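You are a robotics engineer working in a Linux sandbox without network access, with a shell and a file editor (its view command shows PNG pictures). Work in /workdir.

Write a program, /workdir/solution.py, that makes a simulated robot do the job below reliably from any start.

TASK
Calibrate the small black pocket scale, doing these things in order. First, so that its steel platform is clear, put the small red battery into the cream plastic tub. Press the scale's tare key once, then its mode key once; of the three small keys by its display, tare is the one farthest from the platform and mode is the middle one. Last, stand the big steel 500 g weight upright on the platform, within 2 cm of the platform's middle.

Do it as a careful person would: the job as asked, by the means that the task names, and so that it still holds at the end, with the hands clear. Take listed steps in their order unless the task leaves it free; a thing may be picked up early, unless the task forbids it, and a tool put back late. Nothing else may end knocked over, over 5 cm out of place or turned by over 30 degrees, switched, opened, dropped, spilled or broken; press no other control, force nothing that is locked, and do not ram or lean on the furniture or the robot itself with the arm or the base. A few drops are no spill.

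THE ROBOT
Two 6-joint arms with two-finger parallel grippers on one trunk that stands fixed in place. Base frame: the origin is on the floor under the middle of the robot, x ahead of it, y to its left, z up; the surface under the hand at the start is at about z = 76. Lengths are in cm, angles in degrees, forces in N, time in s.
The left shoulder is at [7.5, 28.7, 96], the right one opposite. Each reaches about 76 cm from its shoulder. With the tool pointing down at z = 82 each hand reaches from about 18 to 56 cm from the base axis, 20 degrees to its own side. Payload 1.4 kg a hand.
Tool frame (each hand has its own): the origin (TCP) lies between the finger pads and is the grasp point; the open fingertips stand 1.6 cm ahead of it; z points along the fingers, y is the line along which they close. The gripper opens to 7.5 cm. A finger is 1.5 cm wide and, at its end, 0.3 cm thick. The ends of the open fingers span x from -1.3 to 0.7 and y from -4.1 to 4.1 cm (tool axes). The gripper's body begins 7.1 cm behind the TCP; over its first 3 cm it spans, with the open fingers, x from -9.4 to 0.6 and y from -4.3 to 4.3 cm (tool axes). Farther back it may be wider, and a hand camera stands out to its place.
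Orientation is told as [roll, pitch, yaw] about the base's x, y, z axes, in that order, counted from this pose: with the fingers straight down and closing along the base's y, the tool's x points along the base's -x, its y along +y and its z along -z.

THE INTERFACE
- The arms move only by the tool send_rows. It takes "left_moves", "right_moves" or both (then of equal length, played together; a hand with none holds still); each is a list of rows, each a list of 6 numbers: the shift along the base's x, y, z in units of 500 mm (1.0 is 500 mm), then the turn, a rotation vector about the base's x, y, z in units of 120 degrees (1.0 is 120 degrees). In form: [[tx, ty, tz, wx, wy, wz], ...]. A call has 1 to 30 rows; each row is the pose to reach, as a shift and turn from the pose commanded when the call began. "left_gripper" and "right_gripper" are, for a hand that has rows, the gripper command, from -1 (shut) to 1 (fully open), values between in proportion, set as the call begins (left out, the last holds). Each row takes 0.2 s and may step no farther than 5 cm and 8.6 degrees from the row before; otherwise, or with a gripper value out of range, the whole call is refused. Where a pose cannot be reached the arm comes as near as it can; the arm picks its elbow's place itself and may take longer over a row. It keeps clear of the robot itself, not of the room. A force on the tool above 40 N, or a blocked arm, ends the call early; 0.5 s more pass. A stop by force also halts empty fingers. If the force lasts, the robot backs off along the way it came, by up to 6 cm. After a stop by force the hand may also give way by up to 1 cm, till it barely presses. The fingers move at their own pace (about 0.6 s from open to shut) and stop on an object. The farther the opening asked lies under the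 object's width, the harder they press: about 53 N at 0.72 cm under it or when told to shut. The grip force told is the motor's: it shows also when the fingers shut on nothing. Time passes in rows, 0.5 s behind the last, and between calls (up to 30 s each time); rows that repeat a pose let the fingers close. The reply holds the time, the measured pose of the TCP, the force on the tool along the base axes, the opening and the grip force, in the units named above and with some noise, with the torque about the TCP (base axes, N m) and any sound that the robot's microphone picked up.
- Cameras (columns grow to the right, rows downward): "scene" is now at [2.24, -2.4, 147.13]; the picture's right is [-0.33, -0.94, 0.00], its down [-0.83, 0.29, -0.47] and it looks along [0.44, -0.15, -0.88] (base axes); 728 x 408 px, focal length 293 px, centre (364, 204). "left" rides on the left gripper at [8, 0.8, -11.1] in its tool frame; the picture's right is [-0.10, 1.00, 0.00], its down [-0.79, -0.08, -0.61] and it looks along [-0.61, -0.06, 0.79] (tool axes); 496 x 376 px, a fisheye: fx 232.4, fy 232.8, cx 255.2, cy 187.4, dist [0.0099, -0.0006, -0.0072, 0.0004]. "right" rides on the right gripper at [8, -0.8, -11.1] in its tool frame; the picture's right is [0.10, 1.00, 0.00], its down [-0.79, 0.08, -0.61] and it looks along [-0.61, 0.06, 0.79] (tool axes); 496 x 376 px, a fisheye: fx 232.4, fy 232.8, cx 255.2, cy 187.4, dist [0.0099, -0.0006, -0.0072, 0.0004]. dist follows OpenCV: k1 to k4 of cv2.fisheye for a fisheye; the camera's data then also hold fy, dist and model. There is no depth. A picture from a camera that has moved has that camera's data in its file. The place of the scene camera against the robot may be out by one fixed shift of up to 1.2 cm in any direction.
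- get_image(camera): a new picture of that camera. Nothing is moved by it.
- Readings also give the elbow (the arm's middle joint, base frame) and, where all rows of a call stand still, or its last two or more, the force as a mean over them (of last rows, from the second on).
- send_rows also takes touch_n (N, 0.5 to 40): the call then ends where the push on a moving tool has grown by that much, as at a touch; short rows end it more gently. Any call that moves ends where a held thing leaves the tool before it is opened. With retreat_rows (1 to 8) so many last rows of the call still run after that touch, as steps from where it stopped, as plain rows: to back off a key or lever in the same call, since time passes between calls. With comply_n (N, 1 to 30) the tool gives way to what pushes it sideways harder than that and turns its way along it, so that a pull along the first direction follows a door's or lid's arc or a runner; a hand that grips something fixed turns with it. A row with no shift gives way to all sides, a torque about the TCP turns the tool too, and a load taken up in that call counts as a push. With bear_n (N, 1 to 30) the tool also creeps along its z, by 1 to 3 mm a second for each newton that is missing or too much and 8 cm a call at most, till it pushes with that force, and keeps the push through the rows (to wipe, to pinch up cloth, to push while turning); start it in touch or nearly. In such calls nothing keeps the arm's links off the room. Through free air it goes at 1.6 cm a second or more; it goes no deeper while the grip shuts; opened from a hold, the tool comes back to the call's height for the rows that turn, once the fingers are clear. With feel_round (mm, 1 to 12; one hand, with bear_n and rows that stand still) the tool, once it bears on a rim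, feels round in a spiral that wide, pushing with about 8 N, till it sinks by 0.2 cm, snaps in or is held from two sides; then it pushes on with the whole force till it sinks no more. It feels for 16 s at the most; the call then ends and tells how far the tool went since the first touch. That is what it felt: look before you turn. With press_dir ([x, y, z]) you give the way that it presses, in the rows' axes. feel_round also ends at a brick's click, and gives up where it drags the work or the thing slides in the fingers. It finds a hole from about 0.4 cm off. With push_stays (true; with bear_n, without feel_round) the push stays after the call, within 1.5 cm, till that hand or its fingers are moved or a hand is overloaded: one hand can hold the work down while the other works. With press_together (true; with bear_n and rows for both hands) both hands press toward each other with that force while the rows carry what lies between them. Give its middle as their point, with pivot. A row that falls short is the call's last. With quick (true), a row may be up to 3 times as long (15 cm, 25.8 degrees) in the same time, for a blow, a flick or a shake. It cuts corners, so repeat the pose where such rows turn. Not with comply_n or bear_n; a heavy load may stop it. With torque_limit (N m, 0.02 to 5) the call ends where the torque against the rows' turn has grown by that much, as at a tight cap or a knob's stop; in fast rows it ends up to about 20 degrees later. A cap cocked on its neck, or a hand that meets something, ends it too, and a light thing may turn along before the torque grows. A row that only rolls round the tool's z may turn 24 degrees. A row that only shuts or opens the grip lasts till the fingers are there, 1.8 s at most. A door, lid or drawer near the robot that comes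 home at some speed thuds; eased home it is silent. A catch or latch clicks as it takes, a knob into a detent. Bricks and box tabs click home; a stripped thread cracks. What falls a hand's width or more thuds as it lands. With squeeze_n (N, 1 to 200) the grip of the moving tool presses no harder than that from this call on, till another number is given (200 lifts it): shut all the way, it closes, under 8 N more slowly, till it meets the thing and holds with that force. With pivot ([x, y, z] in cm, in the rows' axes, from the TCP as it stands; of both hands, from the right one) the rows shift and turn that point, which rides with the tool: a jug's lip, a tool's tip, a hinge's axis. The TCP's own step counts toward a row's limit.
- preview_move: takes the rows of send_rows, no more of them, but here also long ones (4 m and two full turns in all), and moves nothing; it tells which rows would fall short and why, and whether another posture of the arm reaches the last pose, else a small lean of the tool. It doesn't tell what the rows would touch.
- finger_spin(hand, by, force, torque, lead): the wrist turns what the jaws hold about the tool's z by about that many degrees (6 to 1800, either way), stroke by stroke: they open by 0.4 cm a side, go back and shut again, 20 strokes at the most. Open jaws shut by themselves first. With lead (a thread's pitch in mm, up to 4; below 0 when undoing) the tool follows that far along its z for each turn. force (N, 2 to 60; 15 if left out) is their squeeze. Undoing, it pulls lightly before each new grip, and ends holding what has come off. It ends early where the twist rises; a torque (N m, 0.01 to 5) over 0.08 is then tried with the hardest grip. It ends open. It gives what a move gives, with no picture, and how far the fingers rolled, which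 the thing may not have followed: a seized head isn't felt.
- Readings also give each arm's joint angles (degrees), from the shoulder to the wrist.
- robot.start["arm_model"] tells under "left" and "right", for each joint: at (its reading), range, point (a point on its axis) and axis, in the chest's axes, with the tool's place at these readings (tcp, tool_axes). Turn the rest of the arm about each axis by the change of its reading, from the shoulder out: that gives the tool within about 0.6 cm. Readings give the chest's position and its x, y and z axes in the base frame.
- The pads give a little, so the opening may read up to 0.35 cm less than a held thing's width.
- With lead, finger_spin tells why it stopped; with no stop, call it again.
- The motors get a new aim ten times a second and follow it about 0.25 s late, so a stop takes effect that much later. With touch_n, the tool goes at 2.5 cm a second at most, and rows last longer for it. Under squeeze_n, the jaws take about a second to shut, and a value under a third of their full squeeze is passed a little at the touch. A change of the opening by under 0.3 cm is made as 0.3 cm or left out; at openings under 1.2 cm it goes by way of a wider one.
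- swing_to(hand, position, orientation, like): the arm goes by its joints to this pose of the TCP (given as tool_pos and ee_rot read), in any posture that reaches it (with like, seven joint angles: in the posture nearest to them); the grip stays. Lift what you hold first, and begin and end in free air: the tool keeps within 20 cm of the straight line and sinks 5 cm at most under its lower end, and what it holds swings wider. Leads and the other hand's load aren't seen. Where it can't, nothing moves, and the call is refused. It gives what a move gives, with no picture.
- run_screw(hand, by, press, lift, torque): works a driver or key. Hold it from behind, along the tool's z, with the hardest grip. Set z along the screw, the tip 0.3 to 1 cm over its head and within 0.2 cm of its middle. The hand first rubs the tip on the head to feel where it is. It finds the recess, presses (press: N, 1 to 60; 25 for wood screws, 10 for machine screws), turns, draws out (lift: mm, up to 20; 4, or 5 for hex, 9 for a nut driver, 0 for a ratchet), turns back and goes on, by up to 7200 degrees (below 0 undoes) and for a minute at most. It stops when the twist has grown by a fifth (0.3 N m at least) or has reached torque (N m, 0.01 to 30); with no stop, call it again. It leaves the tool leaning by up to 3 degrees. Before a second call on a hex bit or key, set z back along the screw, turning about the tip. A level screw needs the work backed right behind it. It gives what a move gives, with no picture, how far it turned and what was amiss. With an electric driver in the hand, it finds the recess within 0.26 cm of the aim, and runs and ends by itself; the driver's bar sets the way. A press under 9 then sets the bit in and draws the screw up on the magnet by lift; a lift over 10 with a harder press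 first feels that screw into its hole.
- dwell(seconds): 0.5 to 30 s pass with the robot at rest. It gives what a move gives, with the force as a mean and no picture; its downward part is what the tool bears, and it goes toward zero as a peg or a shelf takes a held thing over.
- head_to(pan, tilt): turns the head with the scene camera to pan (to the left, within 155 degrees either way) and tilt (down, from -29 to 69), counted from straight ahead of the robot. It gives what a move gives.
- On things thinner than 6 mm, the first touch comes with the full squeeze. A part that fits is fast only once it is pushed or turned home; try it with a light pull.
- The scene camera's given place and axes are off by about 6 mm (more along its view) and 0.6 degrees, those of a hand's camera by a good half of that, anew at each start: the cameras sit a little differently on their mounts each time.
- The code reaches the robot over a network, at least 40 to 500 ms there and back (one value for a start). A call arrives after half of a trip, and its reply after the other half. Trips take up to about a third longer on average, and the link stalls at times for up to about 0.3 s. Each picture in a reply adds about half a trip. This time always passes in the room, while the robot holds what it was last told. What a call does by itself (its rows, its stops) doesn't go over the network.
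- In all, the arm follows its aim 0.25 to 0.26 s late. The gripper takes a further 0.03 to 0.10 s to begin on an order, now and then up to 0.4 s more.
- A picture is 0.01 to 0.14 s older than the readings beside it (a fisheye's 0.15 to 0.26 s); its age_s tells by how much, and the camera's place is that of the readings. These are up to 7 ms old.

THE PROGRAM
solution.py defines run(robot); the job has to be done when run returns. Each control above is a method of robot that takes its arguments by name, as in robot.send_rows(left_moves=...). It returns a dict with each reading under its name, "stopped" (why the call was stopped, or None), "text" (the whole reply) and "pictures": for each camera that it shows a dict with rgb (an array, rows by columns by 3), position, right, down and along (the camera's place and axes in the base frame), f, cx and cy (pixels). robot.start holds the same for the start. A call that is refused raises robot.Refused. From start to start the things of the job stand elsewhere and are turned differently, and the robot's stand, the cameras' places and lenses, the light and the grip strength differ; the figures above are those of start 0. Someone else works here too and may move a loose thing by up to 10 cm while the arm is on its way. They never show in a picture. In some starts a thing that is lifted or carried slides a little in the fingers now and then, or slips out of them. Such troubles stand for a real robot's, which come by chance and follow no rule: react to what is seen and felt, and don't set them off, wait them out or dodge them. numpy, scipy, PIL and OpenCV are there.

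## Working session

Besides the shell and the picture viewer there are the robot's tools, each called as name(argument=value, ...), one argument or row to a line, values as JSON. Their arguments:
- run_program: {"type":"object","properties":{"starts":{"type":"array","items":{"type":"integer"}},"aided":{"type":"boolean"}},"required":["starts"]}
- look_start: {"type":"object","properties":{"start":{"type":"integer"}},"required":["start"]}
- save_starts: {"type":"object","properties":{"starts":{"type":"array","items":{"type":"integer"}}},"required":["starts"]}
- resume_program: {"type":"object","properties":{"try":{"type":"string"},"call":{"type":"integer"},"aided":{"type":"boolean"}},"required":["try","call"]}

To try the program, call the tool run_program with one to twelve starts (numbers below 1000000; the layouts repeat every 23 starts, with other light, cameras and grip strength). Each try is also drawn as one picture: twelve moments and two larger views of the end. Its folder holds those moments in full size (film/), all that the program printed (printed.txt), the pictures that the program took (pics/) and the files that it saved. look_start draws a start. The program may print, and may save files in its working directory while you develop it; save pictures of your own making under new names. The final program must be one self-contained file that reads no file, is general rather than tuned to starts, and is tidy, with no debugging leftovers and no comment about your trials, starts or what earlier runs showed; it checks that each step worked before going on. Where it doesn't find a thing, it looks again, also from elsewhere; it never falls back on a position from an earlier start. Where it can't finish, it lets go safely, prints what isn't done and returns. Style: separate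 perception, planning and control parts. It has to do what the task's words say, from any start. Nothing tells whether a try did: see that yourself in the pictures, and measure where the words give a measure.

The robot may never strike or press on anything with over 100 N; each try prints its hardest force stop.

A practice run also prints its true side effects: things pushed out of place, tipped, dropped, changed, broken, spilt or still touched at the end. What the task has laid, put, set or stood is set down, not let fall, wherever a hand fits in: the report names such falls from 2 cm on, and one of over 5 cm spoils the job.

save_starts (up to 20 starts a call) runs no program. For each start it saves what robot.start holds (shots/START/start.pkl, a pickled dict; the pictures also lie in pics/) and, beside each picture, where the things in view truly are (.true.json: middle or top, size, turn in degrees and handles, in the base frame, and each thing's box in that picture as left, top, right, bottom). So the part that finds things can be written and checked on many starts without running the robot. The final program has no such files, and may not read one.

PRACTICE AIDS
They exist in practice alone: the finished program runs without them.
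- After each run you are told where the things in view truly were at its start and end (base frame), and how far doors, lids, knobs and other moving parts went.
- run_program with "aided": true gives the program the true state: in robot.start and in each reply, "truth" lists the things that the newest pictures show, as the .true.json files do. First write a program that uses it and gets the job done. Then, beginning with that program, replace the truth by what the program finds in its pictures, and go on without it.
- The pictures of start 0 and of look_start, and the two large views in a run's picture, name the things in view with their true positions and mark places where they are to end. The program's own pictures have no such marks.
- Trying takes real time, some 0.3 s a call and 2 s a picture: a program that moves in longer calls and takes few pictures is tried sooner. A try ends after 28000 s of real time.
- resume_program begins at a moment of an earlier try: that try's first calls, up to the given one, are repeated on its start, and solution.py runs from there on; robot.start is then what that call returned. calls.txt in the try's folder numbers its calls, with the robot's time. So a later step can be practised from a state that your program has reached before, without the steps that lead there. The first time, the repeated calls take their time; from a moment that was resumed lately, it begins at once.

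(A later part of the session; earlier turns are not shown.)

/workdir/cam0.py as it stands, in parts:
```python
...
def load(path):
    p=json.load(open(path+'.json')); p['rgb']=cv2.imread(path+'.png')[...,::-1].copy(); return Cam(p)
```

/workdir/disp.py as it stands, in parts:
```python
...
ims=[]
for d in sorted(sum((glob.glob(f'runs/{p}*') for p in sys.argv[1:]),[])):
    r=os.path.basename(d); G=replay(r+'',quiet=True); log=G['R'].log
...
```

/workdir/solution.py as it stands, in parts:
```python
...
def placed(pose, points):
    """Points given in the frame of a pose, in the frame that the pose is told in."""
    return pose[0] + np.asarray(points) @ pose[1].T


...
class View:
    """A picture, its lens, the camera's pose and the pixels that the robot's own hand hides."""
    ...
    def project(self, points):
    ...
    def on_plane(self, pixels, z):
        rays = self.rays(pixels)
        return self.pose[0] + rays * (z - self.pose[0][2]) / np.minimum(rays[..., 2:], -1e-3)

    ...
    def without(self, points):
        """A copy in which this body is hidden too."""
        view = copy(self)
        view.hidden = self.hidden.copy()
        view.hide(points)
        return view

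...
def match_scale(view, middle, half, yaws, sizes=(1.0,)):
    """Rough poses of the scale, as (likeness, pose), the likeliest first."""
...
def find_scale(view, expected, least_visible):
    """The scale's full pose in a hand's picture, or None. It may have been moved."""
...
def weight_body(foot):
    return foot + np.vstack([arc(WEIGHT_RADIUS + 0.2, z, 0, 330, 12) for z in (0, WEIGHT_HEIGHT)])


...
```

run_program(
  starts=[92,93,94,95,96,97,98,99,100,101,102,103],
)

```text
start 92: the program ran to its end; ended at 166 s after 160 calls; force stops 0; side effects: none; picture: runs/039_start92/film.png
truly, at the start (base frame, cm): battery middle [39.0, -6.7, 78.6], turned 94.0 degrees; spent battery tub middle [40.8, 20.5, 79.0], turned -56.0 degrees; calibration weight middle [28.6, -17.4, 79.3], turned -105.0 degrees; pocket scale platform top [39.9, -5.0, 78.1], turned -90.0 degrees; pocket scale middle [38.5, -5.0, 77.1], turned -90.0 degrees; weighing dish middle [50.5, 22.5, 77.1], turned -90.0 degrees; tester slider middle [49.4, -38.7, 77.7], slid to 0.0 (shut 0.0, open 2.0); woven mat middle [63.0, -7.0, 76.1], its own corners [[46.5, 16.0, 76.1], [46.5, -30.0, 76.1], [79.5, -30.0, 76.1], [79.5, 16.0, 76.1]], 100% lying open; battery tester middle [51.6, -42.0, 77.0], turned -90.0 degrees
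truly, at the end (base frame, cm): battery middle [40.2, 20.8, 76.9], turned 165.0 degrees; spent battery tub middle [40.8, 20.6, 79.0], turned -56.0 degrees; tare key middle [33.6, -7.0, 77.9], slid to -0.0 (shut 0.0, open 0.1); mode key middle [34.3, -7.0, 77.9], slid to -0.0 (shut 0.0, open 0.1); calibration weight middle [39.6, -4.9, 81.4], turned -129.0 degrees; pocket scale platform top [39.9, -5.0, 78.1], turned -90.0 degrees; tester slider middle [49.4, -38.7, 77.7], slid to 0.0 (shut 0.0, open 2.0); power key middle [34.9, -7.0, 77.9], slid to -0.0 (shut 0.0, open 0.1); weighing dish middle [50.5, 22.5, 77.1], turned -90.0 degrees; battery tester middle [51.6, -42.0, 77.0], turned -90.0 degrees; pocket scale middle [38.5, -5.0, 77.1], turned -90.0 degrees; teaspoon middle [55.0, 42.0, 76.7], turned -82.0 degrees; lid middle [65.0, 34.0, 84.2], turned -82.0 degrees; small weighing dish middle [60.0, 22.5, 76.8], turned -90.0 degrees
truly, parts that move: tester slider slides from 0 (shut) to 20 (open) mm: 0 at the start, 0 to 0 on the way, 0 at the end; tare key slides from 0 (shut) to 1 (open) mm: -0 at the start, -0 to -0 on the way, -0 at the end; mode key slides from 0 (shut) to 1 (open) mm: -0 at the start, -0 to -0 on the way, -0 at the end; power key slides from 0 (shut) to 1 (open) mm: -0 at the start, -0 to -0 on the way, -0 at the end; right work table drawer slides from 0 (shut) to 661 (open) mm: 0 at the start, 0 to 0 on the way, 0 at the end
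The job is done.

start 93: the program ran to its end; ended at 170 s after 103 calls; force stops 0; side effects: none; picture: runs/039_start93/film.png
truly, at the start (base frame, cm): battery middle [47.7, 2.0, 78.6], turned -158.0 degrees; spent battery tub middle [38.2, 10.9, 79.0], turned -72.0 degrees; calibration weight middle [44.0, -13.4, 79.3], turned -164.0 degrees; pocket scale platform top [44.9, 0.0, 78.1], turned -90.0 degrees; pocket scale middle [43.5, 0.0, 77.1], turned -90.0 degrees; weighing dish middle [55.5, 27.5, 77.1], turned -90.0 degrees; tester slider middle [54.4, -33.7, 77.7], slid to 0.0 (shut 0.0, open 2.0)
truly, at the end (base frame, cm): battery middle [38.2, 11.1, 76.9], turned 153.0 degrees; spent battery tub middle [38.2, 10.9, 79.0], turned -71.0 degrees; calibration weight middle [44.5, -0.2, 81.4], turned 171.0 degrees; pocket scale platform top [44.9, 0.0, 78.1], turned -90.0 degrees; tester slider middle [54.4, -33.7, 77.7], slid to 0.0 (shut 0.0, open 2.0); weighing dish middle [55.5, 27.5, 77.1], turned -90.0 degrees; battery tester middle [56.6, -37.0, 77.0], turned -90.0 degrees; wash bowl middle [40.0, -65.5, 78.8], turned -90.0 degrees; pocket scale middle [43.5, 0.0, 77.1], turned -90.0 degrees; teaspoon middle [60.0, 47.0, 76.7], turned -82.0 degrees
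truly, parts that move: tester slider slides from 0 (shut) to 20 (open) mm: 0 at the start, 0 to 0 on the way, 0 at the end; right work table drawer slides from 0 (shut) to 661 (open) mm: 0 at the start, 0 to 0 on the way, 0 at the end; left work table drawer slides from 0 (shut) to 661 (open) mm: 0 at the start, 0 to 0 on the way, 0 at the end; tare key slides from 0 (shut) to 1 (open) mm: -0 at the start, -0 to -0 on the way, -0 at the end; mode key slides from 0 (shut) to 1 (open) mm: -0 at the start, -0 to -0 on the way, -0 at the end; power key slides from 0 (shut) to 1 (open) mm: -0 at the start, -0 to -0 on the way, -0 at the end; case hook turns from 0 (shut) to 70 (open) degrees: 0 at the start, 0 to 0 on the way, 0 at the end
The job is done.

start 94: the program ran to its end; ended at 213 s after 108 calls; force stops 0; side effects: none; picture: runs/039_start94/film.png
truly, at the start (base frame, cm): battery middle [47.0, 1.7, 78.6], turned 131.0 degrees; spent battery tub middle [46.9, 19.2, 79.0], turned 87.0 degrees; calibration weight middle [44.2, -9.1, 79.3], turned 40.0 degrees; pocket scale platform top [49.9, 0.0, 78.1], turned -90.0 degrees; pocket scale middle [48.5, 0.0, 77.1], turned -90.0 degrees; tester slider middle [59.4, -33.7, 77.7], slid to 0.0 (shut 0.0, open 2.0)
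truly, at the end (base frame, cm): battery middle [46.6, 19.1, 76.9], turned 165.0 degrees; spent battery tub middle [46.9, 19.2, 79.0], turned 87.0 degrees; tare key middle [43.6, -2.0, 77.9], slid to -0.0 (shut 0.0, open 0.1); mode key middle [44.3, -2.0, 77.9], slid to -0.0 (shut 0.0, open 0.1); calibration weight middle [49.4, -0.1, 81.4], turned 7.0 degrees; pocket scale platform top [49.9, 0.0, 78.1], turned -90.0 degrees; tester slider middle [59.4, -33.7, 77.7], slid to 0.0 (shut 0.0, open 2.0); weighing dish middle [60.5, 27.5, 77.1], turned -90.0 degrees; power key middle [44.9, -2.0, 77.9], slid to -0.0 (shut 0.0, open 0.1); battery tester middle [61.6, -37.0, 77.0], turned -90.0 degrees; wash bowl middle [45.0, -65.5, 78.8], turned -90.0 degrees; pocket scale middle [48.5, 0.0, 77.1], turned -90.0 degrees
truly, parts that move: tester slider slides from 0 (shut) to 20 (open) mm: 0 at the start, 0 to 0 on the way, 0 at the end; left work table drawer slides from 0 (shut) to 661 (open) mm: 0 at the start, 0 to 0 on the way, 0 at the end; tare key slides from 0 (shut) to 1 (open) mm: -0 at the start, -0 to -0 on the way, -0 at the end; mode key slides from 0 (shut) to 1 (open) mm: -0 at the start, -0 to -0 on the way, -0 at the end; power key slides from 0 (shut) to 1 (open) mm: -0 at the start, -0 to -0 on the way, -0 at the end; right work table drawer slides from 0 (shut) to 661 (open) mm: 0 at the start, 0 to 0 on the way, 0 at the end; tester needle turns from -44 (shut) to 46 (open) degrees: -44 at the start, -44 to -44 on the way, -44 at the end
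The job is done.

start 95: the program ran to its end; ended at 217 s after 104 calls; force stops 0; side effects: none; picture: runs/039_start95/film.png
truly, at the start (base frame, cm): battery middle [48.0, 1.9, 78.6], turned 162.0 degrees; spent battery tub middle [40.6, 9.6, 79.0], turned 20.0 degrees; calibration weight middle [43.9, -25.7, 79.3], turned -67.0 degrees; pocket scale platform top [49.9, 0.0, 78.1], turned -90.0 degrees; pocket scale middle [48.5, 0.0, 77.1], turned -90.0 degrees; weighing dish middle [60.5, 27.5, 77.1], turned -90.0 degrees; tester slider middle [59.4, -33.7, 77.7], slid to 0.0 (shut 0.0, open 2.0)
truly, at the end (base frame, cm): battery middle [40.1, 9.9, 76.9], turned 150.0 degrees; spent battery tub middle [40.5, 9.7, 79.0], turned 21.0 degrees; calibration weight middle [49.8, -0.5, 81.4], turned -78.0 degrees; pocket scale platform top [49.9, -0.3, 78.1], turned -89.0 degrees; weighing dish middle [60.5, 27.5, 77.1], turned -90.0 degrees; battery tester middle [61.6, -37.0, 77.0], turned -90.0 degrees
truly, parts that move: tester slider slides from 0 (shut) to 20 (open) mm: 0 at the start, 0 to 0 on the way, 0 at the end; left work table drawer slides from 0 (shut) to 661 (open) mm: 0 at the start, 0 to 0 on the way, 0 at the end; tare key slides from 0 (shut) to 1 (open) mm: -0 at the start, -0 to -0 on the way, -0 at the end; mode key slides from 0 (shut) to 1 (open) mm: -0 at the start, -0 to -0 on the way, -0 at the end; power key slides from 0 (shut) to 1 (open) mm: -0 at the start, -0 to -0 on the way, -0 at the end; right work table drawer slides from 0 (shut) to 661 (open) mm: 0 at the start, 0 to 0 on the way, 0 at the end; case hook turns from 0 (shut) to 70 (open) degrees: 0 at the start, 0 to 0 on the way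, 0 at the end; weight case lid turns from 0 (shut) to 92 (open) degrees: -0 at the start, -0 to -0 on the way, -0 at the end
The job is done.

start 96: the program ran to its end; ended at 161 s after 202 calls; force stops 0; side effects: none; picture: runs/039_start96/film.png
truly, at the start (base frame, cm): battery middle [31.9, -25.9, 78.6], turned -61.0 degrees; spent battery tub middle [42.1, -9.3, 79.0], turned -25.0 degrees; mode key middle [29.9, -25.6, 78.0], slid to -0.0 (shut 0.0, open 0.1); calibration weight middle [24.0, -44.1, 79.3], turned 144.0 degrees; pocket scale platform top [35.3, -28.2, 78.1], turned -135.0 degrees; pocket scale middle [34.3, -27.2, 77.1], turned -135.0 degrees; woven mat middle [50.2, -46.0, 76.1], its own corners [[54.8, -18.0, 76.1], [22.3, -50.6, 76.1], [45.6, -73.9, 76.1], [78.1, -41.4, 76.1]], 100% lying open; tester slider middle [18.2, -58.8, 77.7], slid to 0.0 (shut 0.0, open 2.0); tester needle middle [18.5, -62.6, 77.6], turned to -44.0 degrees (shut -44.0, open 46.0); battery tester middle [17.4, -62.6, 77.0], turned -135.0 degrees; scale cover middle [67.3, -43.8, 76.6], turned -51.0 degrees; right work table drawer middle [21.9, -61.9, 66.2], slid to 0.0 (shut 0.0, open 66.1); case hook middle [23.1, -76.1, 79.0], turned to 0.0 degrees (shut 0.0, open 70.0); weighing dish middle [62.2, -16.3, 77.1], turned -135.0 degrees
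truly, at the end (base frame, cm): battery middle [41.9, -9.3, 76.9], turned 24.0 degrees; spent battery tub middle [42.1, -9.3, 79.0], turned -25.0 degrees; calibration weight middle [35.3, -28.0, 81.4], turned 141.0 degrees; pocket scale platform top [35.3, -28.2, 78.1], turned -135.0 degrees; pocket scale middle [34.3, -27.2, 77.1], turned -135.0 degrees; tester slider middle [18.2, -58.8, 77.7], slid to 0.0 (shut 0.0, open 2.0); woven mat middle [50.2, -46.0, 76.1], its own corners [[54.8, -18.0, 76.1], [22.3, -50.6, 76.1], [45.6, -73.9, 76.1], [78.1, -41.4, 76.1]], 100% lying open; battery tester middle [17.4, -62.6, 77.0], turned -135.0 degrees
truly, parts that move: mode key slides from 0 (shut) to 1 (open) mm: -0 at the start, -0 to -0 on the way, -0 at the end; tester slider slides from 0 (shut) to 20 (open) mm: 0 at the start, 0 to 0 on the way, 0 at the end; tester needle turns from -44 (shut) to 46 (open) degrees: -44 at the start, -44 to -44 on the way, -44 at the end; right work table drawer slides from 0 (shut) to 661 (open) mm: 0 at the start, 0 to 0 on the way, 0 at the end; case hook turns from 0 (shut) to 70 (open) degrees: 0 at the start, 0 to 0 on the way, 0 at the end; left work table drawer slides from 0 (shut) to 661 (open) mm: 0 at the start, 0 to 0 on the way, 0 at the end; tare key slides from 0 (shut) to 1 (open) mm: -0 at the start, -0 to -0 on the way, -0 at the end; power key slides from 0 (shut) to 1 (open) mm: -0 at the start, -0 to -0 on the way, -0 at the end
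The job is done.

start 97: the program ran to its end; ended at 199 s after 127 calls; force stops 0; side effects: none; picture: runs/039_start97/film.png
truly, at the start (base frame, cm): battery middle [42.3, 5.1, 78.6], turned 146.0 degrees; spent battery tub middle [46.7, 34.0, 79.0], turned 95.0 degrees; calibration weight middle [33.1, -12.8, 79.3], turned 61.0 degrees; pocket scale platform top [44.9, 5.0, 78.1], turned -90.0 degrees; pocket scale middle [43.5, 5.0, 77.1], turned -90.0 degrees; weighing dish middle [55.5, 32.5, 77.1], turned -90.0 degrees; tester slider middle [54.4, -28.7, 77.7], slid to 0.0 (shut 0.0, open 2.0)
truly, at the end (base frame, cm): spent battery tub middle [46.6, 34.3, 79.0], turned 93.0 degrees; tare key middle [38.6, 3.0, 77.9], slid to -0.0 (shut 0.0, open 0.1); mode key middle [39.3, 3.0, 77.9], slid to -0.0 (shut 0.0, open 0.1); calibration weight middle [44.3, 4.8, 81.4], turned 43.0 degrees; pocket scale platform top [44.9, 5.0, 78.1], turned -90.0 degrees; tester slider middle [54.4, -28.7, 77.7], slid to 0.0 (shut 0.0, open 2.0); weighing dish middle [55.5, 32.5, 77.1], turned -90.0 degrees; wash bowl middle [40.0, -60.5, 78.8], turned -90.0 degrees; battery tester middle [56.6, -32.0, 77.0], turned -90.0 degrees; power key middle [39.9, 3.0, 77.9], slid to -0.0 (shut 0.0, open 0.1); pocket scale middle [43.5, 5.0, 77.1], turned -90.0 degrees
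truly, parts that move: tester slider slides from 0 (shut) to 20 (open) mm: 0 at the start, 0 to 0 on the way, 0 at the end; left work table drawer slides from 0 (shut) to 661 (open) mm: 0 at the start, 0 to 0 on the way, 0 at the end; tare key slides from 0 (shut) to 1 (open) mm: -0 at the start, -0 to -0 on the way, -0 at the end; mode key slides from 0 (shut) to 1 (open) mm: -0 at the start, -0 to -0 on the way, -0 at the end; power key slides from 0 (shut) to 1 (open) mm: -0 at the start, -0 to -0 on the way, -0 at the end; right work table drawer slides from 0 (shut) to 661 (open) mm: 0 at the start, 0 to 0 on the way, 0 at the end
The job is done.

start 98: the program ran to its end; ended at 183 s after 154 calls; force stops 0; side effects: none; picture: runs/039_start98/film.png
truly, at the start (base frame, cm): battery middle [47.0, -0.6, 78.6], turned -102.0 degrees; spent battery tub middle [37.7, 22.4, 79.0], turned 41.0 degrees; calibration weight middle [33.8, -24.9, 79.3], turned -82.0 degrees; pocket scale platform top [44.9, 0.0, 78.1], turned -90.0 degrees; pocket scale middle [43.5, 0.0, 77.1], turned -90.0 degrees; tester slider middle [54.4, -33.7, 77.7], slid to 0.0 (shut 0.0, open 2.0); weighing dish middle [55.5, 27.5, 77.1], turned -90.0 degrees; battery tester middle [56.6, -37.0, 77.0], turned -90.0 degrees
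truly, at the end (base frame, cm): battery middle [37.2, 21.9, 76.9], turned -13.0 degrees; spent battery tub middle [37.7, 22.4, 79.0], turned 41.0 degrees; calibration weight middle [44.6, 0.0, 81.4], turned -92.0 degrees; pocket scale platform top [44.9, 0.0, 78.1], turned -90.0 degrees; tester slider middle [54.4, -33.7, 77.7], slid to 0.0 (shut 0.0, open 2.0); weighing dish middle [55.5, 27.5, 77.1], turned -90.0 degrees; battery tester middle [56.6, -37.0, 77.0], turned -90.0 degrees; pocket scale middle [43.5, 0.0, 77.1], turned -90.0 degrees; wash bowl middle [40.0, -65.5, 78.8], turned -90.0 degrees; teaspoon middle [60.0, 47.0, 76.7], turned -82.0 degrees; small weighing dish middle [65.0, 27.5, 76.8], turned -90.0 degrees
truly, parts that move: tester slider slides from 0 (shut) to 20 (open) mm: 0 at the start, 0 to 0 on the way, 0 at the end; left work table drawer slides from 0 (shut) to 661 (open) mm: 0 at the start, 0 to 0 on the way, 0 at the end; power key slides from 0 (shut) to 1 (open) mm: -0 at the start, -0 to -0 on the way, -0 at the end; right work table drawer slides from 0 (shut) to 661 (open) mm: 0 at the start, 0 to 0 on the way, 0 at the end; tare key slides from 0 (shut) to 1 (open) mm: -0 at the start, -0 to -0 on the way, -0 at the end; mode key slides from 0 (shut) to 1 (open) mm: -0 at the start, -0 to -0 on the way, -0 at the end; case hook turns from 0 (shut) to 70 (open) degrees: 0 at the start, 0 to 0 on the way, 0 at the end
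The job is done.

start 99: the program ran to its end; ended at 200 s after 125 calls; force stops 0; side effects: none; picture: runs/039_start99/film.png
truly, at the start (base frame, cm): battery middle [45.7, 1.3, 78.6], turned 103.0 degrees; spent battery tub middle [30.5, 13.2, 79.0], turned -172.0 degrees; calibration weight middle [45.2, -18.2, 79.3], turned -49.0 degrees; pocket scale platform top [44.9, 0.0, 78.1], turned -90.0 degrees; pocket scale middle [43.5, 0.0, 77.1], turned -90.0 degrees; weighing dish middle [55.5, 27.5, 77.1], turned -90.0 degrees; tester slider middle [54.4, -33.7, 77.7], slid to 0.0 (shut 0.0, open 2.0); battery tester middle [56.6, -37.0, 77.0], turned -90.0 degrees; small weighing dish middle [65.0, 27.5, 76.8], turned -90.0 degrees
truly, at the end (base frame, cm): battery middle [30.1, 13.6, 76.9], turned 151.0 degrees; spent battery tub middle [30.5, 13.5, 79.0], turned -167.0 degrees; calibration weight middle [44.3, 0.0, 81.4], turned -73.0 degrees; pocket scale platform top [44.9, 0.0, 78.1], turned -90.0 degrees; tester slider middle [54.4, -33.7, 77.7], slid to 0.0 (shut 0.0, open 2.0); weighing dish middle [55.5, 27.5, 77.1], turned -90.0 degrees; battery tester middle [56.6, -37.0, 77.0], turned -90.0 degrees; wash bowl middle [40.0, -65.5, 78.8], turned -90.0 degrees; pocket scale middle [43.5, 0.0, 77.1], turned -90.0 degrees; teaspoon middle [60.0, 47.0, 76.7], turned -82.0 degrees
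truly, parts that move: tester slider slides from 0 (shut) to 20 (open) mm: 0 at the start, 0 to 0 on the way, 0 at the end; left work table drawer slides from 0 (shut) to 661 (open) mm: 0 at the start, 0 to 0 on the way, 0 at the end; tare key slides from 0 (shut) to 1 (open) mm: -0 at the start, -0 to -0 on the way, -0 at the end; mode key slides from 0 (shut) to 1 (open) mm: -0 at the start, -0 to -0 on the way, -0 at the end; power key slides from 0 (shut) to 1 (open) mm: -0 at the start, -0 to -0 on the way, -0 at the end; right work table drawer slides from 0 (shut) to 661 (open) mm: 0 at the start, 0 to 0 on the way, 0 at the end; case hook turns from 0 (shut) to 70 (open) degrees: 0 at the start, 0 to 0 on the way, 0 at the end; weight case lid turns from 0 (shut) to 92 (open) degrees: -0 at the start, -0 to -0 on the way, -0 at the end
Trouble: the thing under the hand has moved.
The job is done.

start 100: the program ran to its end; ended at 184 s after 107 calls; force stops 0; side effects: none; picture: runs/039_start100/film.png
truly, at the start (base frame, cm): battery middle [44.1, -1.8, 78.6], turned 60.0 degrees; spent battery tub middle [42.2, 29.8, 79.0], turned 116.0 degrees; calibration weight middle [41.3, -12.8, 79.3], turned -127.0 degrees; pocket scale platform top [44.9, 0.0, 78.1], turned -90.0 degrees; pocket scale middle [43.5, 0.0, 77.1], turned -90.0 degrees; weighing dish middle [55.5, 27.5, 77.1], turned -90.0 degrees; small weighing dish middle [65.0, 27.5, 76.8], turned -90.0 degrees
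truly, at the end (base frame, cm): battery middle [42.1, 29.9, 76.9], turned -178.0 degrees; spent battery tub middle [42.2, 29.8, 79.0], turned 116.0 degrees; tare key middle [38.6, -2.0, 77.9], slid to -0.0 (shut 0.0, open 0.1); mode key middle [39.3, -2.0, 77.9], slid to -0.0 (shut 0.0, open 0.1); calibration weight middle [44.7, 0.0, 81.4], turned -152.0 degrees; pocket scale platform top [44.9, 0.0, 78.1], turned -90.0 degrees; tester slider middle [54.4, -33.7, 77.7], slid to 0.0 (shut 0.0, open 2.0); weighing dish middle [55.5, 27.5, 77.1], turned -90.0 degrees; battery tester middle [56.6, -37.0, 77.0], turned -90.0 degrees; power key middle [39.9, -2.0, 77.9], slid to -0.0 (shut 0.0, open 0.1); pocket scale middle [43.5, 0.0, 77.1], turned -90.0 degrees; wash bowl middle [40.0, -65.5, 78.8], turned -90.0 degrees; teaspoon middle [60.0, 47.0, 76.7], turned -82.0 degrees
truly, parts that move: tester slider slides from 0 (shut) to 20 (open) mm: 0 at the start, 0 to 0 on the way, 0 at the end; right work table drawer slides from 0 (shut) to 661 (open) mm: 0 at the start, 0 to 0 on the way, 0 at the end; left work table drawer slides from 0 (shut) to 661 (open) mm: 0 at the start, 0 to 0 on the way, 0 at the end; tare key slides from 0 (shut) to 1 (open) mm: -0 at the start, -0 to -0 on the way, -0 at the end; mode key slides from 0 (shut) to 1 (open) mm: -0 at the start, -0 to -0 on the way, -0 at the end; power key slides from 0 (shut) to 1 (open) mm: -0 at the start, -0 to -0 on the way, -0 at the end; case hook turns from 0 (shut) to 70 (open) degrees: 0 at the start, 0 to 0 on the way, 0 at the end
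The job is done.

start 101: the program ran to its end; ended at 194 s after 110 calls; force stops 0; side effects: none; picture: runs/039_start101/film.png
truly, at the start (base frame, cm): battery middle [50.6, 1.6, 78.6], turned 110.0 degrees; spent battery tub middle [51.3, 19.3, 79.0], turned -162.0 degrees; calibration weight middle [46.3, -17.3, 79.3], turned -171.0 degrees; pocket scale platform top [49.9, 0.0, 78.1], turned -90.0 degrees; pocket scale middle [48.5, 0.0, 77.1], turned -90.0 degrees; weighing dish middle [60.5, 27.5, 77.1], turned -90.0 degrees; tester slider middle [59.4, -33.7, 77.7], slid to 0.0 (shut 0.0, open 2.0)
truly, at the end (base frame, cm): battery middle [51.3, 19.4, 76.9], turned 167.0 degrees; spent battery tub middle [51.3, 19.3, 79.0], turned -162.0 degrees; tare key middle [43.6, -2.0, 77.9], slid to -0.0 (shut 0.0, open 0.1); mode key middle [44.3, -2.0, 77.9], slid to -0.0 (shut 0.0, open 0.1); calibration weight middle [49.8, 0.0, 81.4], turned -174.0 degrees; pocket scale platform top [49.9, 0.0, 78.1], turned -90.0 degrees; tester slider middle [59.4, -33.7, 77.7], slid to 0.0 (shut 0.0, open 2.0); weighing dish middle [60.5, 27.5, 77.1], turned -90.0 degrees; power key middle [44.9, -2.0, 77.9], slid to -0.0 (shut 0.0, open 0.1); battery tester middle [61.6, -37.0, 77.0], turned -90.0 degrees; wash bowl middle [45.0, -65.5, 78.8], turned -90.0 degrees
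truly, parts that move: tester slider slides from 0 (shut) to 20 (open) mm: 0 at the start, 0 to 0 on the way, 0 at the end; left work table drawer slides from 0 (shut) to 661 (open) mm: 0 at the start, 0 to 0 on the way, 0 at the end; tare key slides from 0 (shut) to 1 (open) mm: -0 at the start, -0 to -0 on the way, -0 at the end; mode key slides from 0 (shut) to 1 (open) mm: -0 at the start, -0 to -0 on the way, -0 at the end; power key slides from 0 (shut) to 1 (open) mm: -0 at the start, -0 to -0 on the way, -0 at the end; right work table drawer slides from 0 (shut) to 661 (open) mm: 0 at the start, 0 to 0 on the way, 0 at the end; case hook turns from 0 (shut) to 70 (open) degrees: 0 at the start, 0 to 0 on the way, 0 at the end
The job is done.

start 102: the program ran to its end; ended at 174 s after 110 calls; force stops 0; side effects: none; picture: runs/039_start102/film.png
truly, at the start (base frame, cm): battery middle [42.1, -4.3, 78.6], turned -174.0 degrees; spent battery tub middle [44.7, 19.2, 79.0], turned 6.0 degrees; calibration weight middle [40.2, -32.2, 79.3], turned -88.0 degrees; pocket scale platform top [44.9, -5.0, 78.1], turned -90.0 degrees; pocket scale middle [43.5, -5.0, 77.1], turned -90.0 degrees; weighing dish middle [55.5, 22.5, 77.1], turned -90.0 degrees; tester slider middle [54.4, -38.7, 77.7], slid to 0.0 (shut 0.0, open 2.0)
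truly, at the end (base frame, cm): battery middle [44.7, 19.8, 76.9], turned 160.0 degrees; spent battery tub middle [44.7, 19.3, 79.0], turned 6.0 degrees; tare key middle [38.6, -7.0, 77.9], slid to -0.0 (shut 0.0, open 0.1); mode key middle [39.3, -7.0, 77.9], slid to -0.0 (shut 0.0, open 0.1); calibration weight middle [44.4, -5.0, 81.4], turned -82.0 degrees; pocket scale platform top [44.9, -5.0, 78.1], turned -90.0 degrees; power key middle [39.9, -7.0, 77.9], slid to -0.0 (shut 0.0, open 0.1); tester slider middle [54.4, -38.7, 77.7], slid to 0.0 (shut 0.0, open 2.0); weighing dish middle [55.5, 22.5, 77.1], turned -90.0 degrees; pocket scale middle [43.5, -5.0, 77.1], turned -90.0 degrees; battery tester middle [56.6, -42.0, 77.0], turned -90.0 degrees; teaspoon middle [60.0, 42.0, 76.7], turned -82.0 degrees
truly, parts that move: tester slider slides from 0 (shut) to 20 (open) mm: 0 at the start, 0 to 0 on the way, 0 at the end; right work table drawer slides from 0 (shut) to 661 (open) mm: 0 at the start, 0 to 0 on the way, 0 at the end; tare key slides from 0 (shut) to 1 (open) mm: -0 at the start, -0 to -0 on the way, -0 at the end; mode key slides from 0 (shut) to 1 (open) mm: -0 at the start, -0 to -0 on the way, -0 at the end; power key slides from 0 (shut) to 1 (open) mm: -0 at the start, -0 to -0 on the way, -0 at the end; left work table drawer slides from 0 (shut) to 661 (open) mm: 0 at the start, 0 to 0 on the way, 0 at the end; case hook turns from 0 (shut) to 70 (open) degrees: 0 at the start, 0 to 0 on the way, 0 at the end; weight case lid turns from 0 (shut) to 92 (open) degrees: -0 at the start, -0 to -0 on the way, -0 at the end
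The job is done.

start 103: the program ran to its end; ended at 207 s after 148 calls; force stops 0; side effects: none; picture: runs/039_start103/film.png
truly, at the start (base frame, cm): battery middle [39.8, 1.8, 78.6], turned 82.0 degrees; spent battery tub middle [30.1, 12.3, 79.0], turned -43.0 degrees; calibration weight middle [31.5, -15.5, 79.3], turned 99.0 degrees; pocket scale platform top [39.9, 0.0, 78.1], turned -90.0 degrees; pocket scale middle [38.5, 0.0, 77.1], turned -90.0 degrees; weighing dish middle [50.5, 27.5, 77.1], turned -90.0 degrees; small weighing dish middle [60.0, 27.5, 76.8], turned -90.0 degrees; tester slider middle [49.5, -33.7, 77.7], slid to 0.0 (shut 0.0, open 2.0); woven mat middle [63.0, -2.0, 76.1], its own corners [[46.5, 21.0, 76.1], [46.5, -25.0, 76.1], [79.5, -25.0, 76.1], [79.5, 21.0, 76.1]], 100% lying open
truly, at the end (base frame, cm): battery middle [30.2, 12.5, 76.9], turned 140.0 degrees; spent battery tub middle [30.1, 12.6, 79.0], turned -44.0 degrees; calibration weight middle [39.6, 0.1, 81.4], turned 72.0 degrees; pocket scale platform top [39.9, 0.0, 78.1], turned -90.0 degrees; tester slider middle [49.5, -33.7, 77.7], slid to 0.0 (shut 0.0, open 2.0); weighing dish middle [50.5, 27.5, 77.1], turned -90.0 degrees; battery tester middle [51.6, -37.0, 77.0], turned -90.0 degrees; teaspoon middle [55.0, 47.0, 76.7], turned -82.0 degrees; pocket scale middle [38.5, 0.0, 77.1], turned -90.0 degrees; wash bowl middle [35.0, -65.5, 78.8], turned -90.0 degrees; small weighing dish middle [60.0, 27.5, 76.8], turned -90.0 degrees; lid middle [65.0, 39.0, 84.2], turned -82.0 degrees; battery middle [58.0, -46.2, 76.9], turned 0.0 degrees
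truly, parts that move: tester slider slides from 0 (shut) to 20 (open) mm: 0 at the start, 0 to 0 on the way, 0 at the end; tare key slides from 0 (shut) to 1 (open) mm: -0 at the start, -0 to -0 on the way, -0 at the end; mode key slides from 0 (shut) to 1 (open) mm: -0 at the start, -0 to -0 on the way, -0 at the end; power key slides from 0 (shut) to 1 (open) mm: -0 at the start, -0 to -0 on the way, -0 at the end; case hook turns from 0 (shut) to 70 (open) degrees: 0 at the start, 0 to 0 on the way, 0 at the end
The job is done.
```

```bash
cd /workdir && ls runs/039_start97 runs/039_start97/pics | head -80; cat runs/039_start97/pics/$(ls runs/039_start97/pics | grep json | tail -1); tail -20 runs/039_start97/calls.txt | cut -c1-200; cat zs.py | head -40
```

```text
runs/039_start97:
calls.txt
film
film.png
pics
printed.txt
solution.py

runs/039_start97/pics:
000_left.json
000_left.png
000_right.json
000_right.png
000_scene.json
000_scene.png
005_scene.json
005_scene.png
009_left.json
009_left.png
013_left.json
013_left.png
016_left.json
016_left.png
018_left.json
018_left.png
029_left.json
029_left.png
032_left.json
032_left.png
035_left.json
035_left.png
042_left.json
042_left.png
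045_left.json
045_left.png
047_left.json
047_left.png
049_left.json
049_left.png
052_left.json
052_left.png
053_left.json
053_left.png
055_left.json
055_left.png
058_left.json
058_left.png
063_left.json
063_left.png
065_left.json
065_left.png
068_left.json
068_left.png
070_left.json
070_left.png
071_left.json
071_left.png
073_left.json
073_left.png
076_left.json
076_left.png
078_left.json
078_left.png
106_right.json
106_right.png
109_right.json
109_right.png
119_right.json
119_right.png
121_right.json
121_right.png
124_right.json
124_right.png
130_right.json
130_right.png
132_right.json
132_right.png
134_right.json
134_right.png
137_right.json
{"position": [31.41, 0.24, 99.1], "right": [-0.3055, 0.9518, 0.0249], "down": [0.5548, 0.1566, 0.8172], "along": [0.774, 0.2634, -0.5759], "f": 232.4, "cx": 255.2, "cy": 187.4, "fy": 232.8, "dist": [0.0099, -0.0006, -0.0072, 0.0004], "model": "fisheye", "age_s": 0.256}108 167.8 s send_rows
109 168.0 s get_image
110 170.3 s send_rows
111 170.5 s get_image
112 172.9 s send_rows
113 173.2 s get_image
114 175.4 s send_rows
115 175.7 s get_image
116 177.6 s send_rows
117 177.8 s get_image
118 179.7 s send_rows
119 181.2 s send_rows
120 182.8 s send_rows
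121 184.3 s send_rows
122 186.2 s send_rows
123 188.5 s send_rows
124 190.6 s send_rows
125 192.8 s send_rows
126 193.0 s get_image
127 198.9 s send_rows
from rp import *
def crop(G,i,centre,half,k,marks=()):
    v=G['views'][i]; c=np.round(v.project(centre)); o=c-half; M=np.array([[k,0,-o[0]*k+(k-1)/2],[0,k,-o[1]*k+(k-1)/2]],float)
    im=cv2.warpAffine(v.rgb,M,(2*half*k,2*half*k),flags=cv2.INTER_CUBIC)
    for pts,col in marks:
        for a in np.reshape(v.project(pts),(-1,2)): cv2.circle(im,tuple(np.round((a-o+.5)*k-.5).astype(int)),1,col,-1)
    cv2.putText(im,str(i),(5,18),0,.6,(255,255,0),2); return im
def scaleview(G,i,half=70,k=4,at='mid'):
    v=G['views'][i]; p=G['find_scale'](v,(G['found'][i,'scale'][0]*[1,1,0]+[0,0,76],G['turned_by'](G['bearing'](G['found'][i,'scale'][1][:,0]))),.3)
    pl=G['placed']; f=np.vstack([x[:15] for x in G['finger_points'](v.opening)])
    return crop(G,i,pl(p,[0,0,2]) if at=='mid' else pl(v.tool,G['TIP_EDGE']),half,k,[(pl(p,G['SCALE_OUTLINE'].points),(255,0,0)),(pl(v.tool,f),(0,255,0))])
def save(ims,cols=3):
    while len(ims)%cols: ims.append(ims[0]*0)
    cv2.imwrite('v/a.png',np.vstack([np.hstack(ims[i:i+cols]) for i in range(0,len(ims),cols)])[...,::-1])
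```

View /workdir/runs/039_start97/film.png

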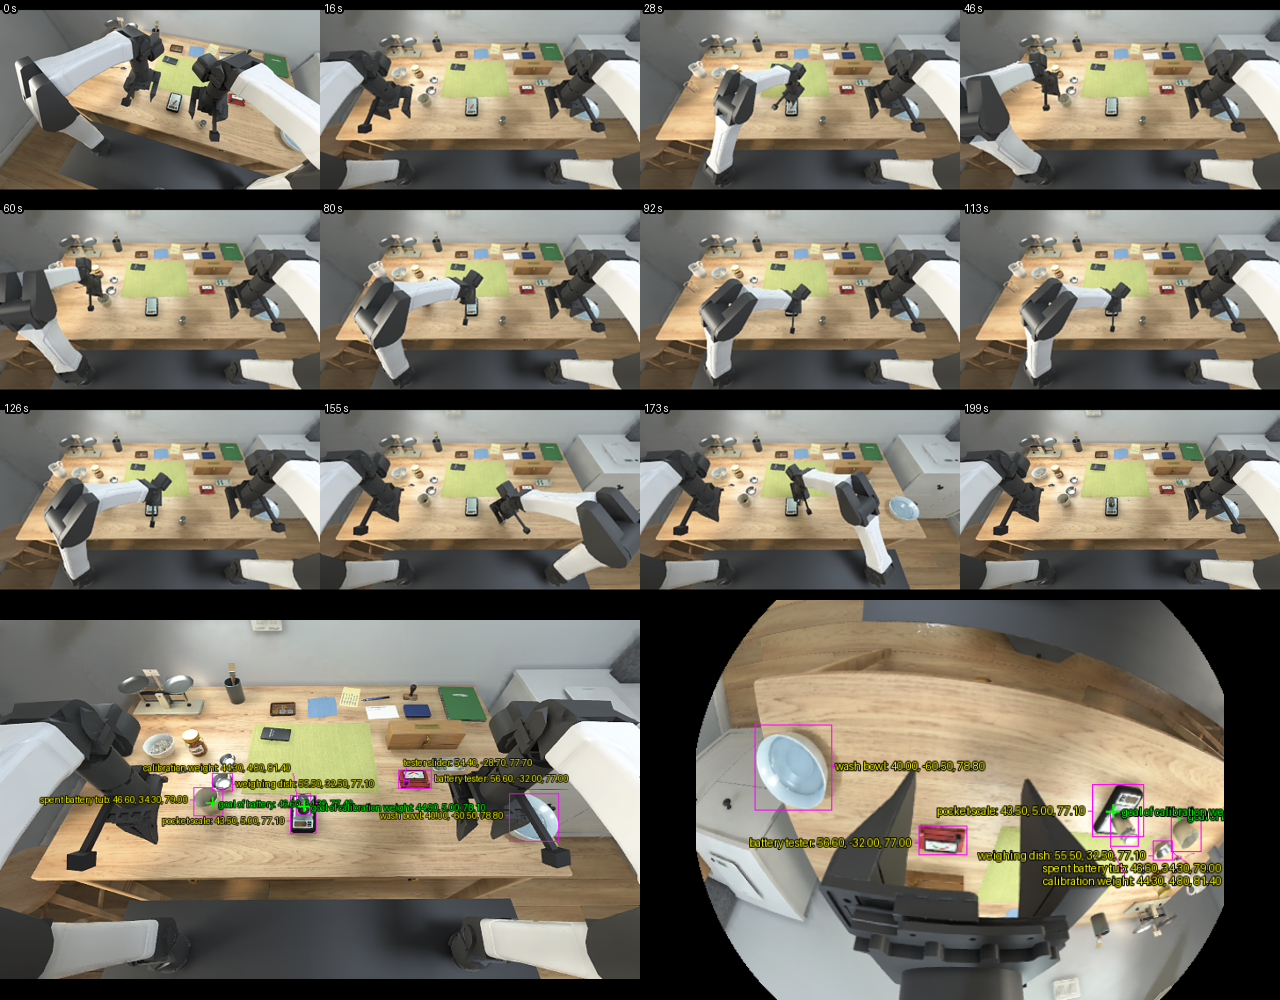

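```bash
cd /workdir && cat > dispf.py <<'E'
"""python dispf.py RUNPREFIX... : the display in the last hand picture of each run (no recorder needed)"""
import sys,glob,json,os,cv2,numpy as np
import solution as S
ims=[]
for d in sorted(sum((glob.glob(f'runs/{p}*') for p in sys.argv[1:]),[]),key=lambda s:(s[:8],int(s.split('start')[1]))):
    fs=sorted(f for f in glob.glob(d+'/pics/*.png') if 'scene' not in f); f=fs[-1]
    pic=json.load(open(f[:-4]+'.json')); pic['rgb']=cv2.imread(f)[...,::-1]
    v=S.View(pic)
    mid=v.on_plane(np.array([255.,170.]),76.)
    best=None
    for _,g in S.match_scale(v,mid,17,np.radians(np.arange(-90,91,7.5)),(0.9,1.,1.1))[:4]:
        p=S.find_scale(v.without(S.weight_body(S.placed(g,S.PLATFORM))),g,.3)
        if p is not None: best=p;break
    if best is None:
        im=cv2.resize(v.rgb,(240,108))
    else:
        u,w=np.meshgrid(np.linspace(-2.9,-5.6,108),np.linspace(3,-3,240),indexing='ij')
        px=v.project(S.placed(best,np.dstack([u,w,np.full_like(u,2.03)]))).astype(np.float32)
        im=cv2.remap(v.rgb,px[...,0],px[...,1],cv2.INTER_CUBIC)
    cv2.putText(im,os.path.basename(d),(2,12),0,.45,(255,0,0),1); ims.append(im)
while len(ims)%4: ims.append(ims[0]*0)
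cv2.imwrite('v/a.png',np.vstack([np.hstack(ims[i:i+4]) for i in range(0,len(ims),4)])[...,::-1])
E
python dispf.py 039; python - <<'E'
import cv2,numpy as np
cv2.imwrite('v/b.png',np.hstack([cv2.imread(f'runs/039_start97/pics/{n}_left.png') for n in ('029','035','042')]))
E
```

```text
(no output)
```

View /workdir/v/a.png

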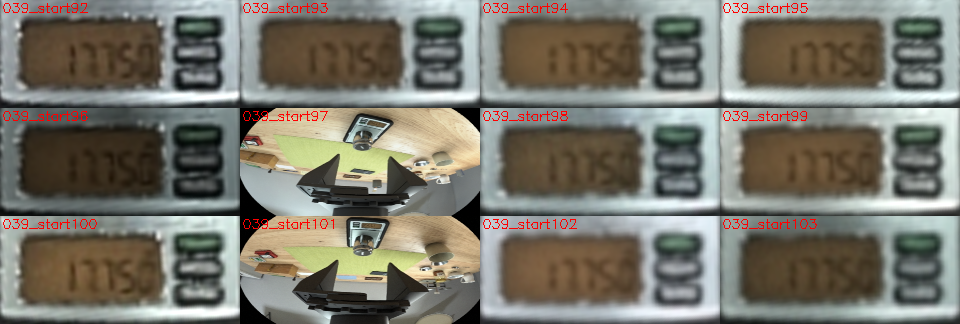

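View /workdir/v/b.png

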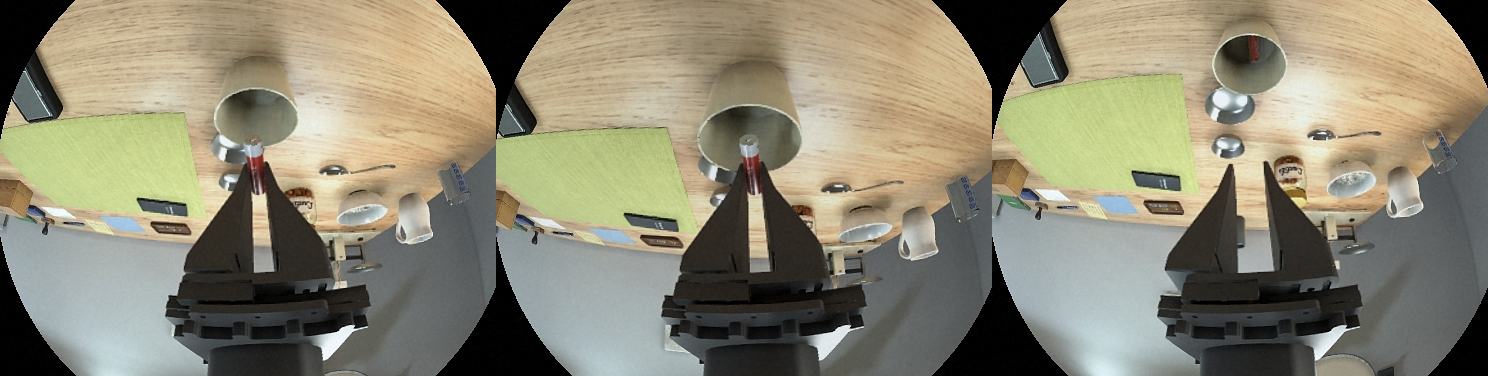

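```bash
cd /workdir && sed -i 's/np.array(\[255.,170.\])/np.array([255.,110.])/' dispf.py && python dispf.py 039_start97 039_start101
```

```text
(no output)
```

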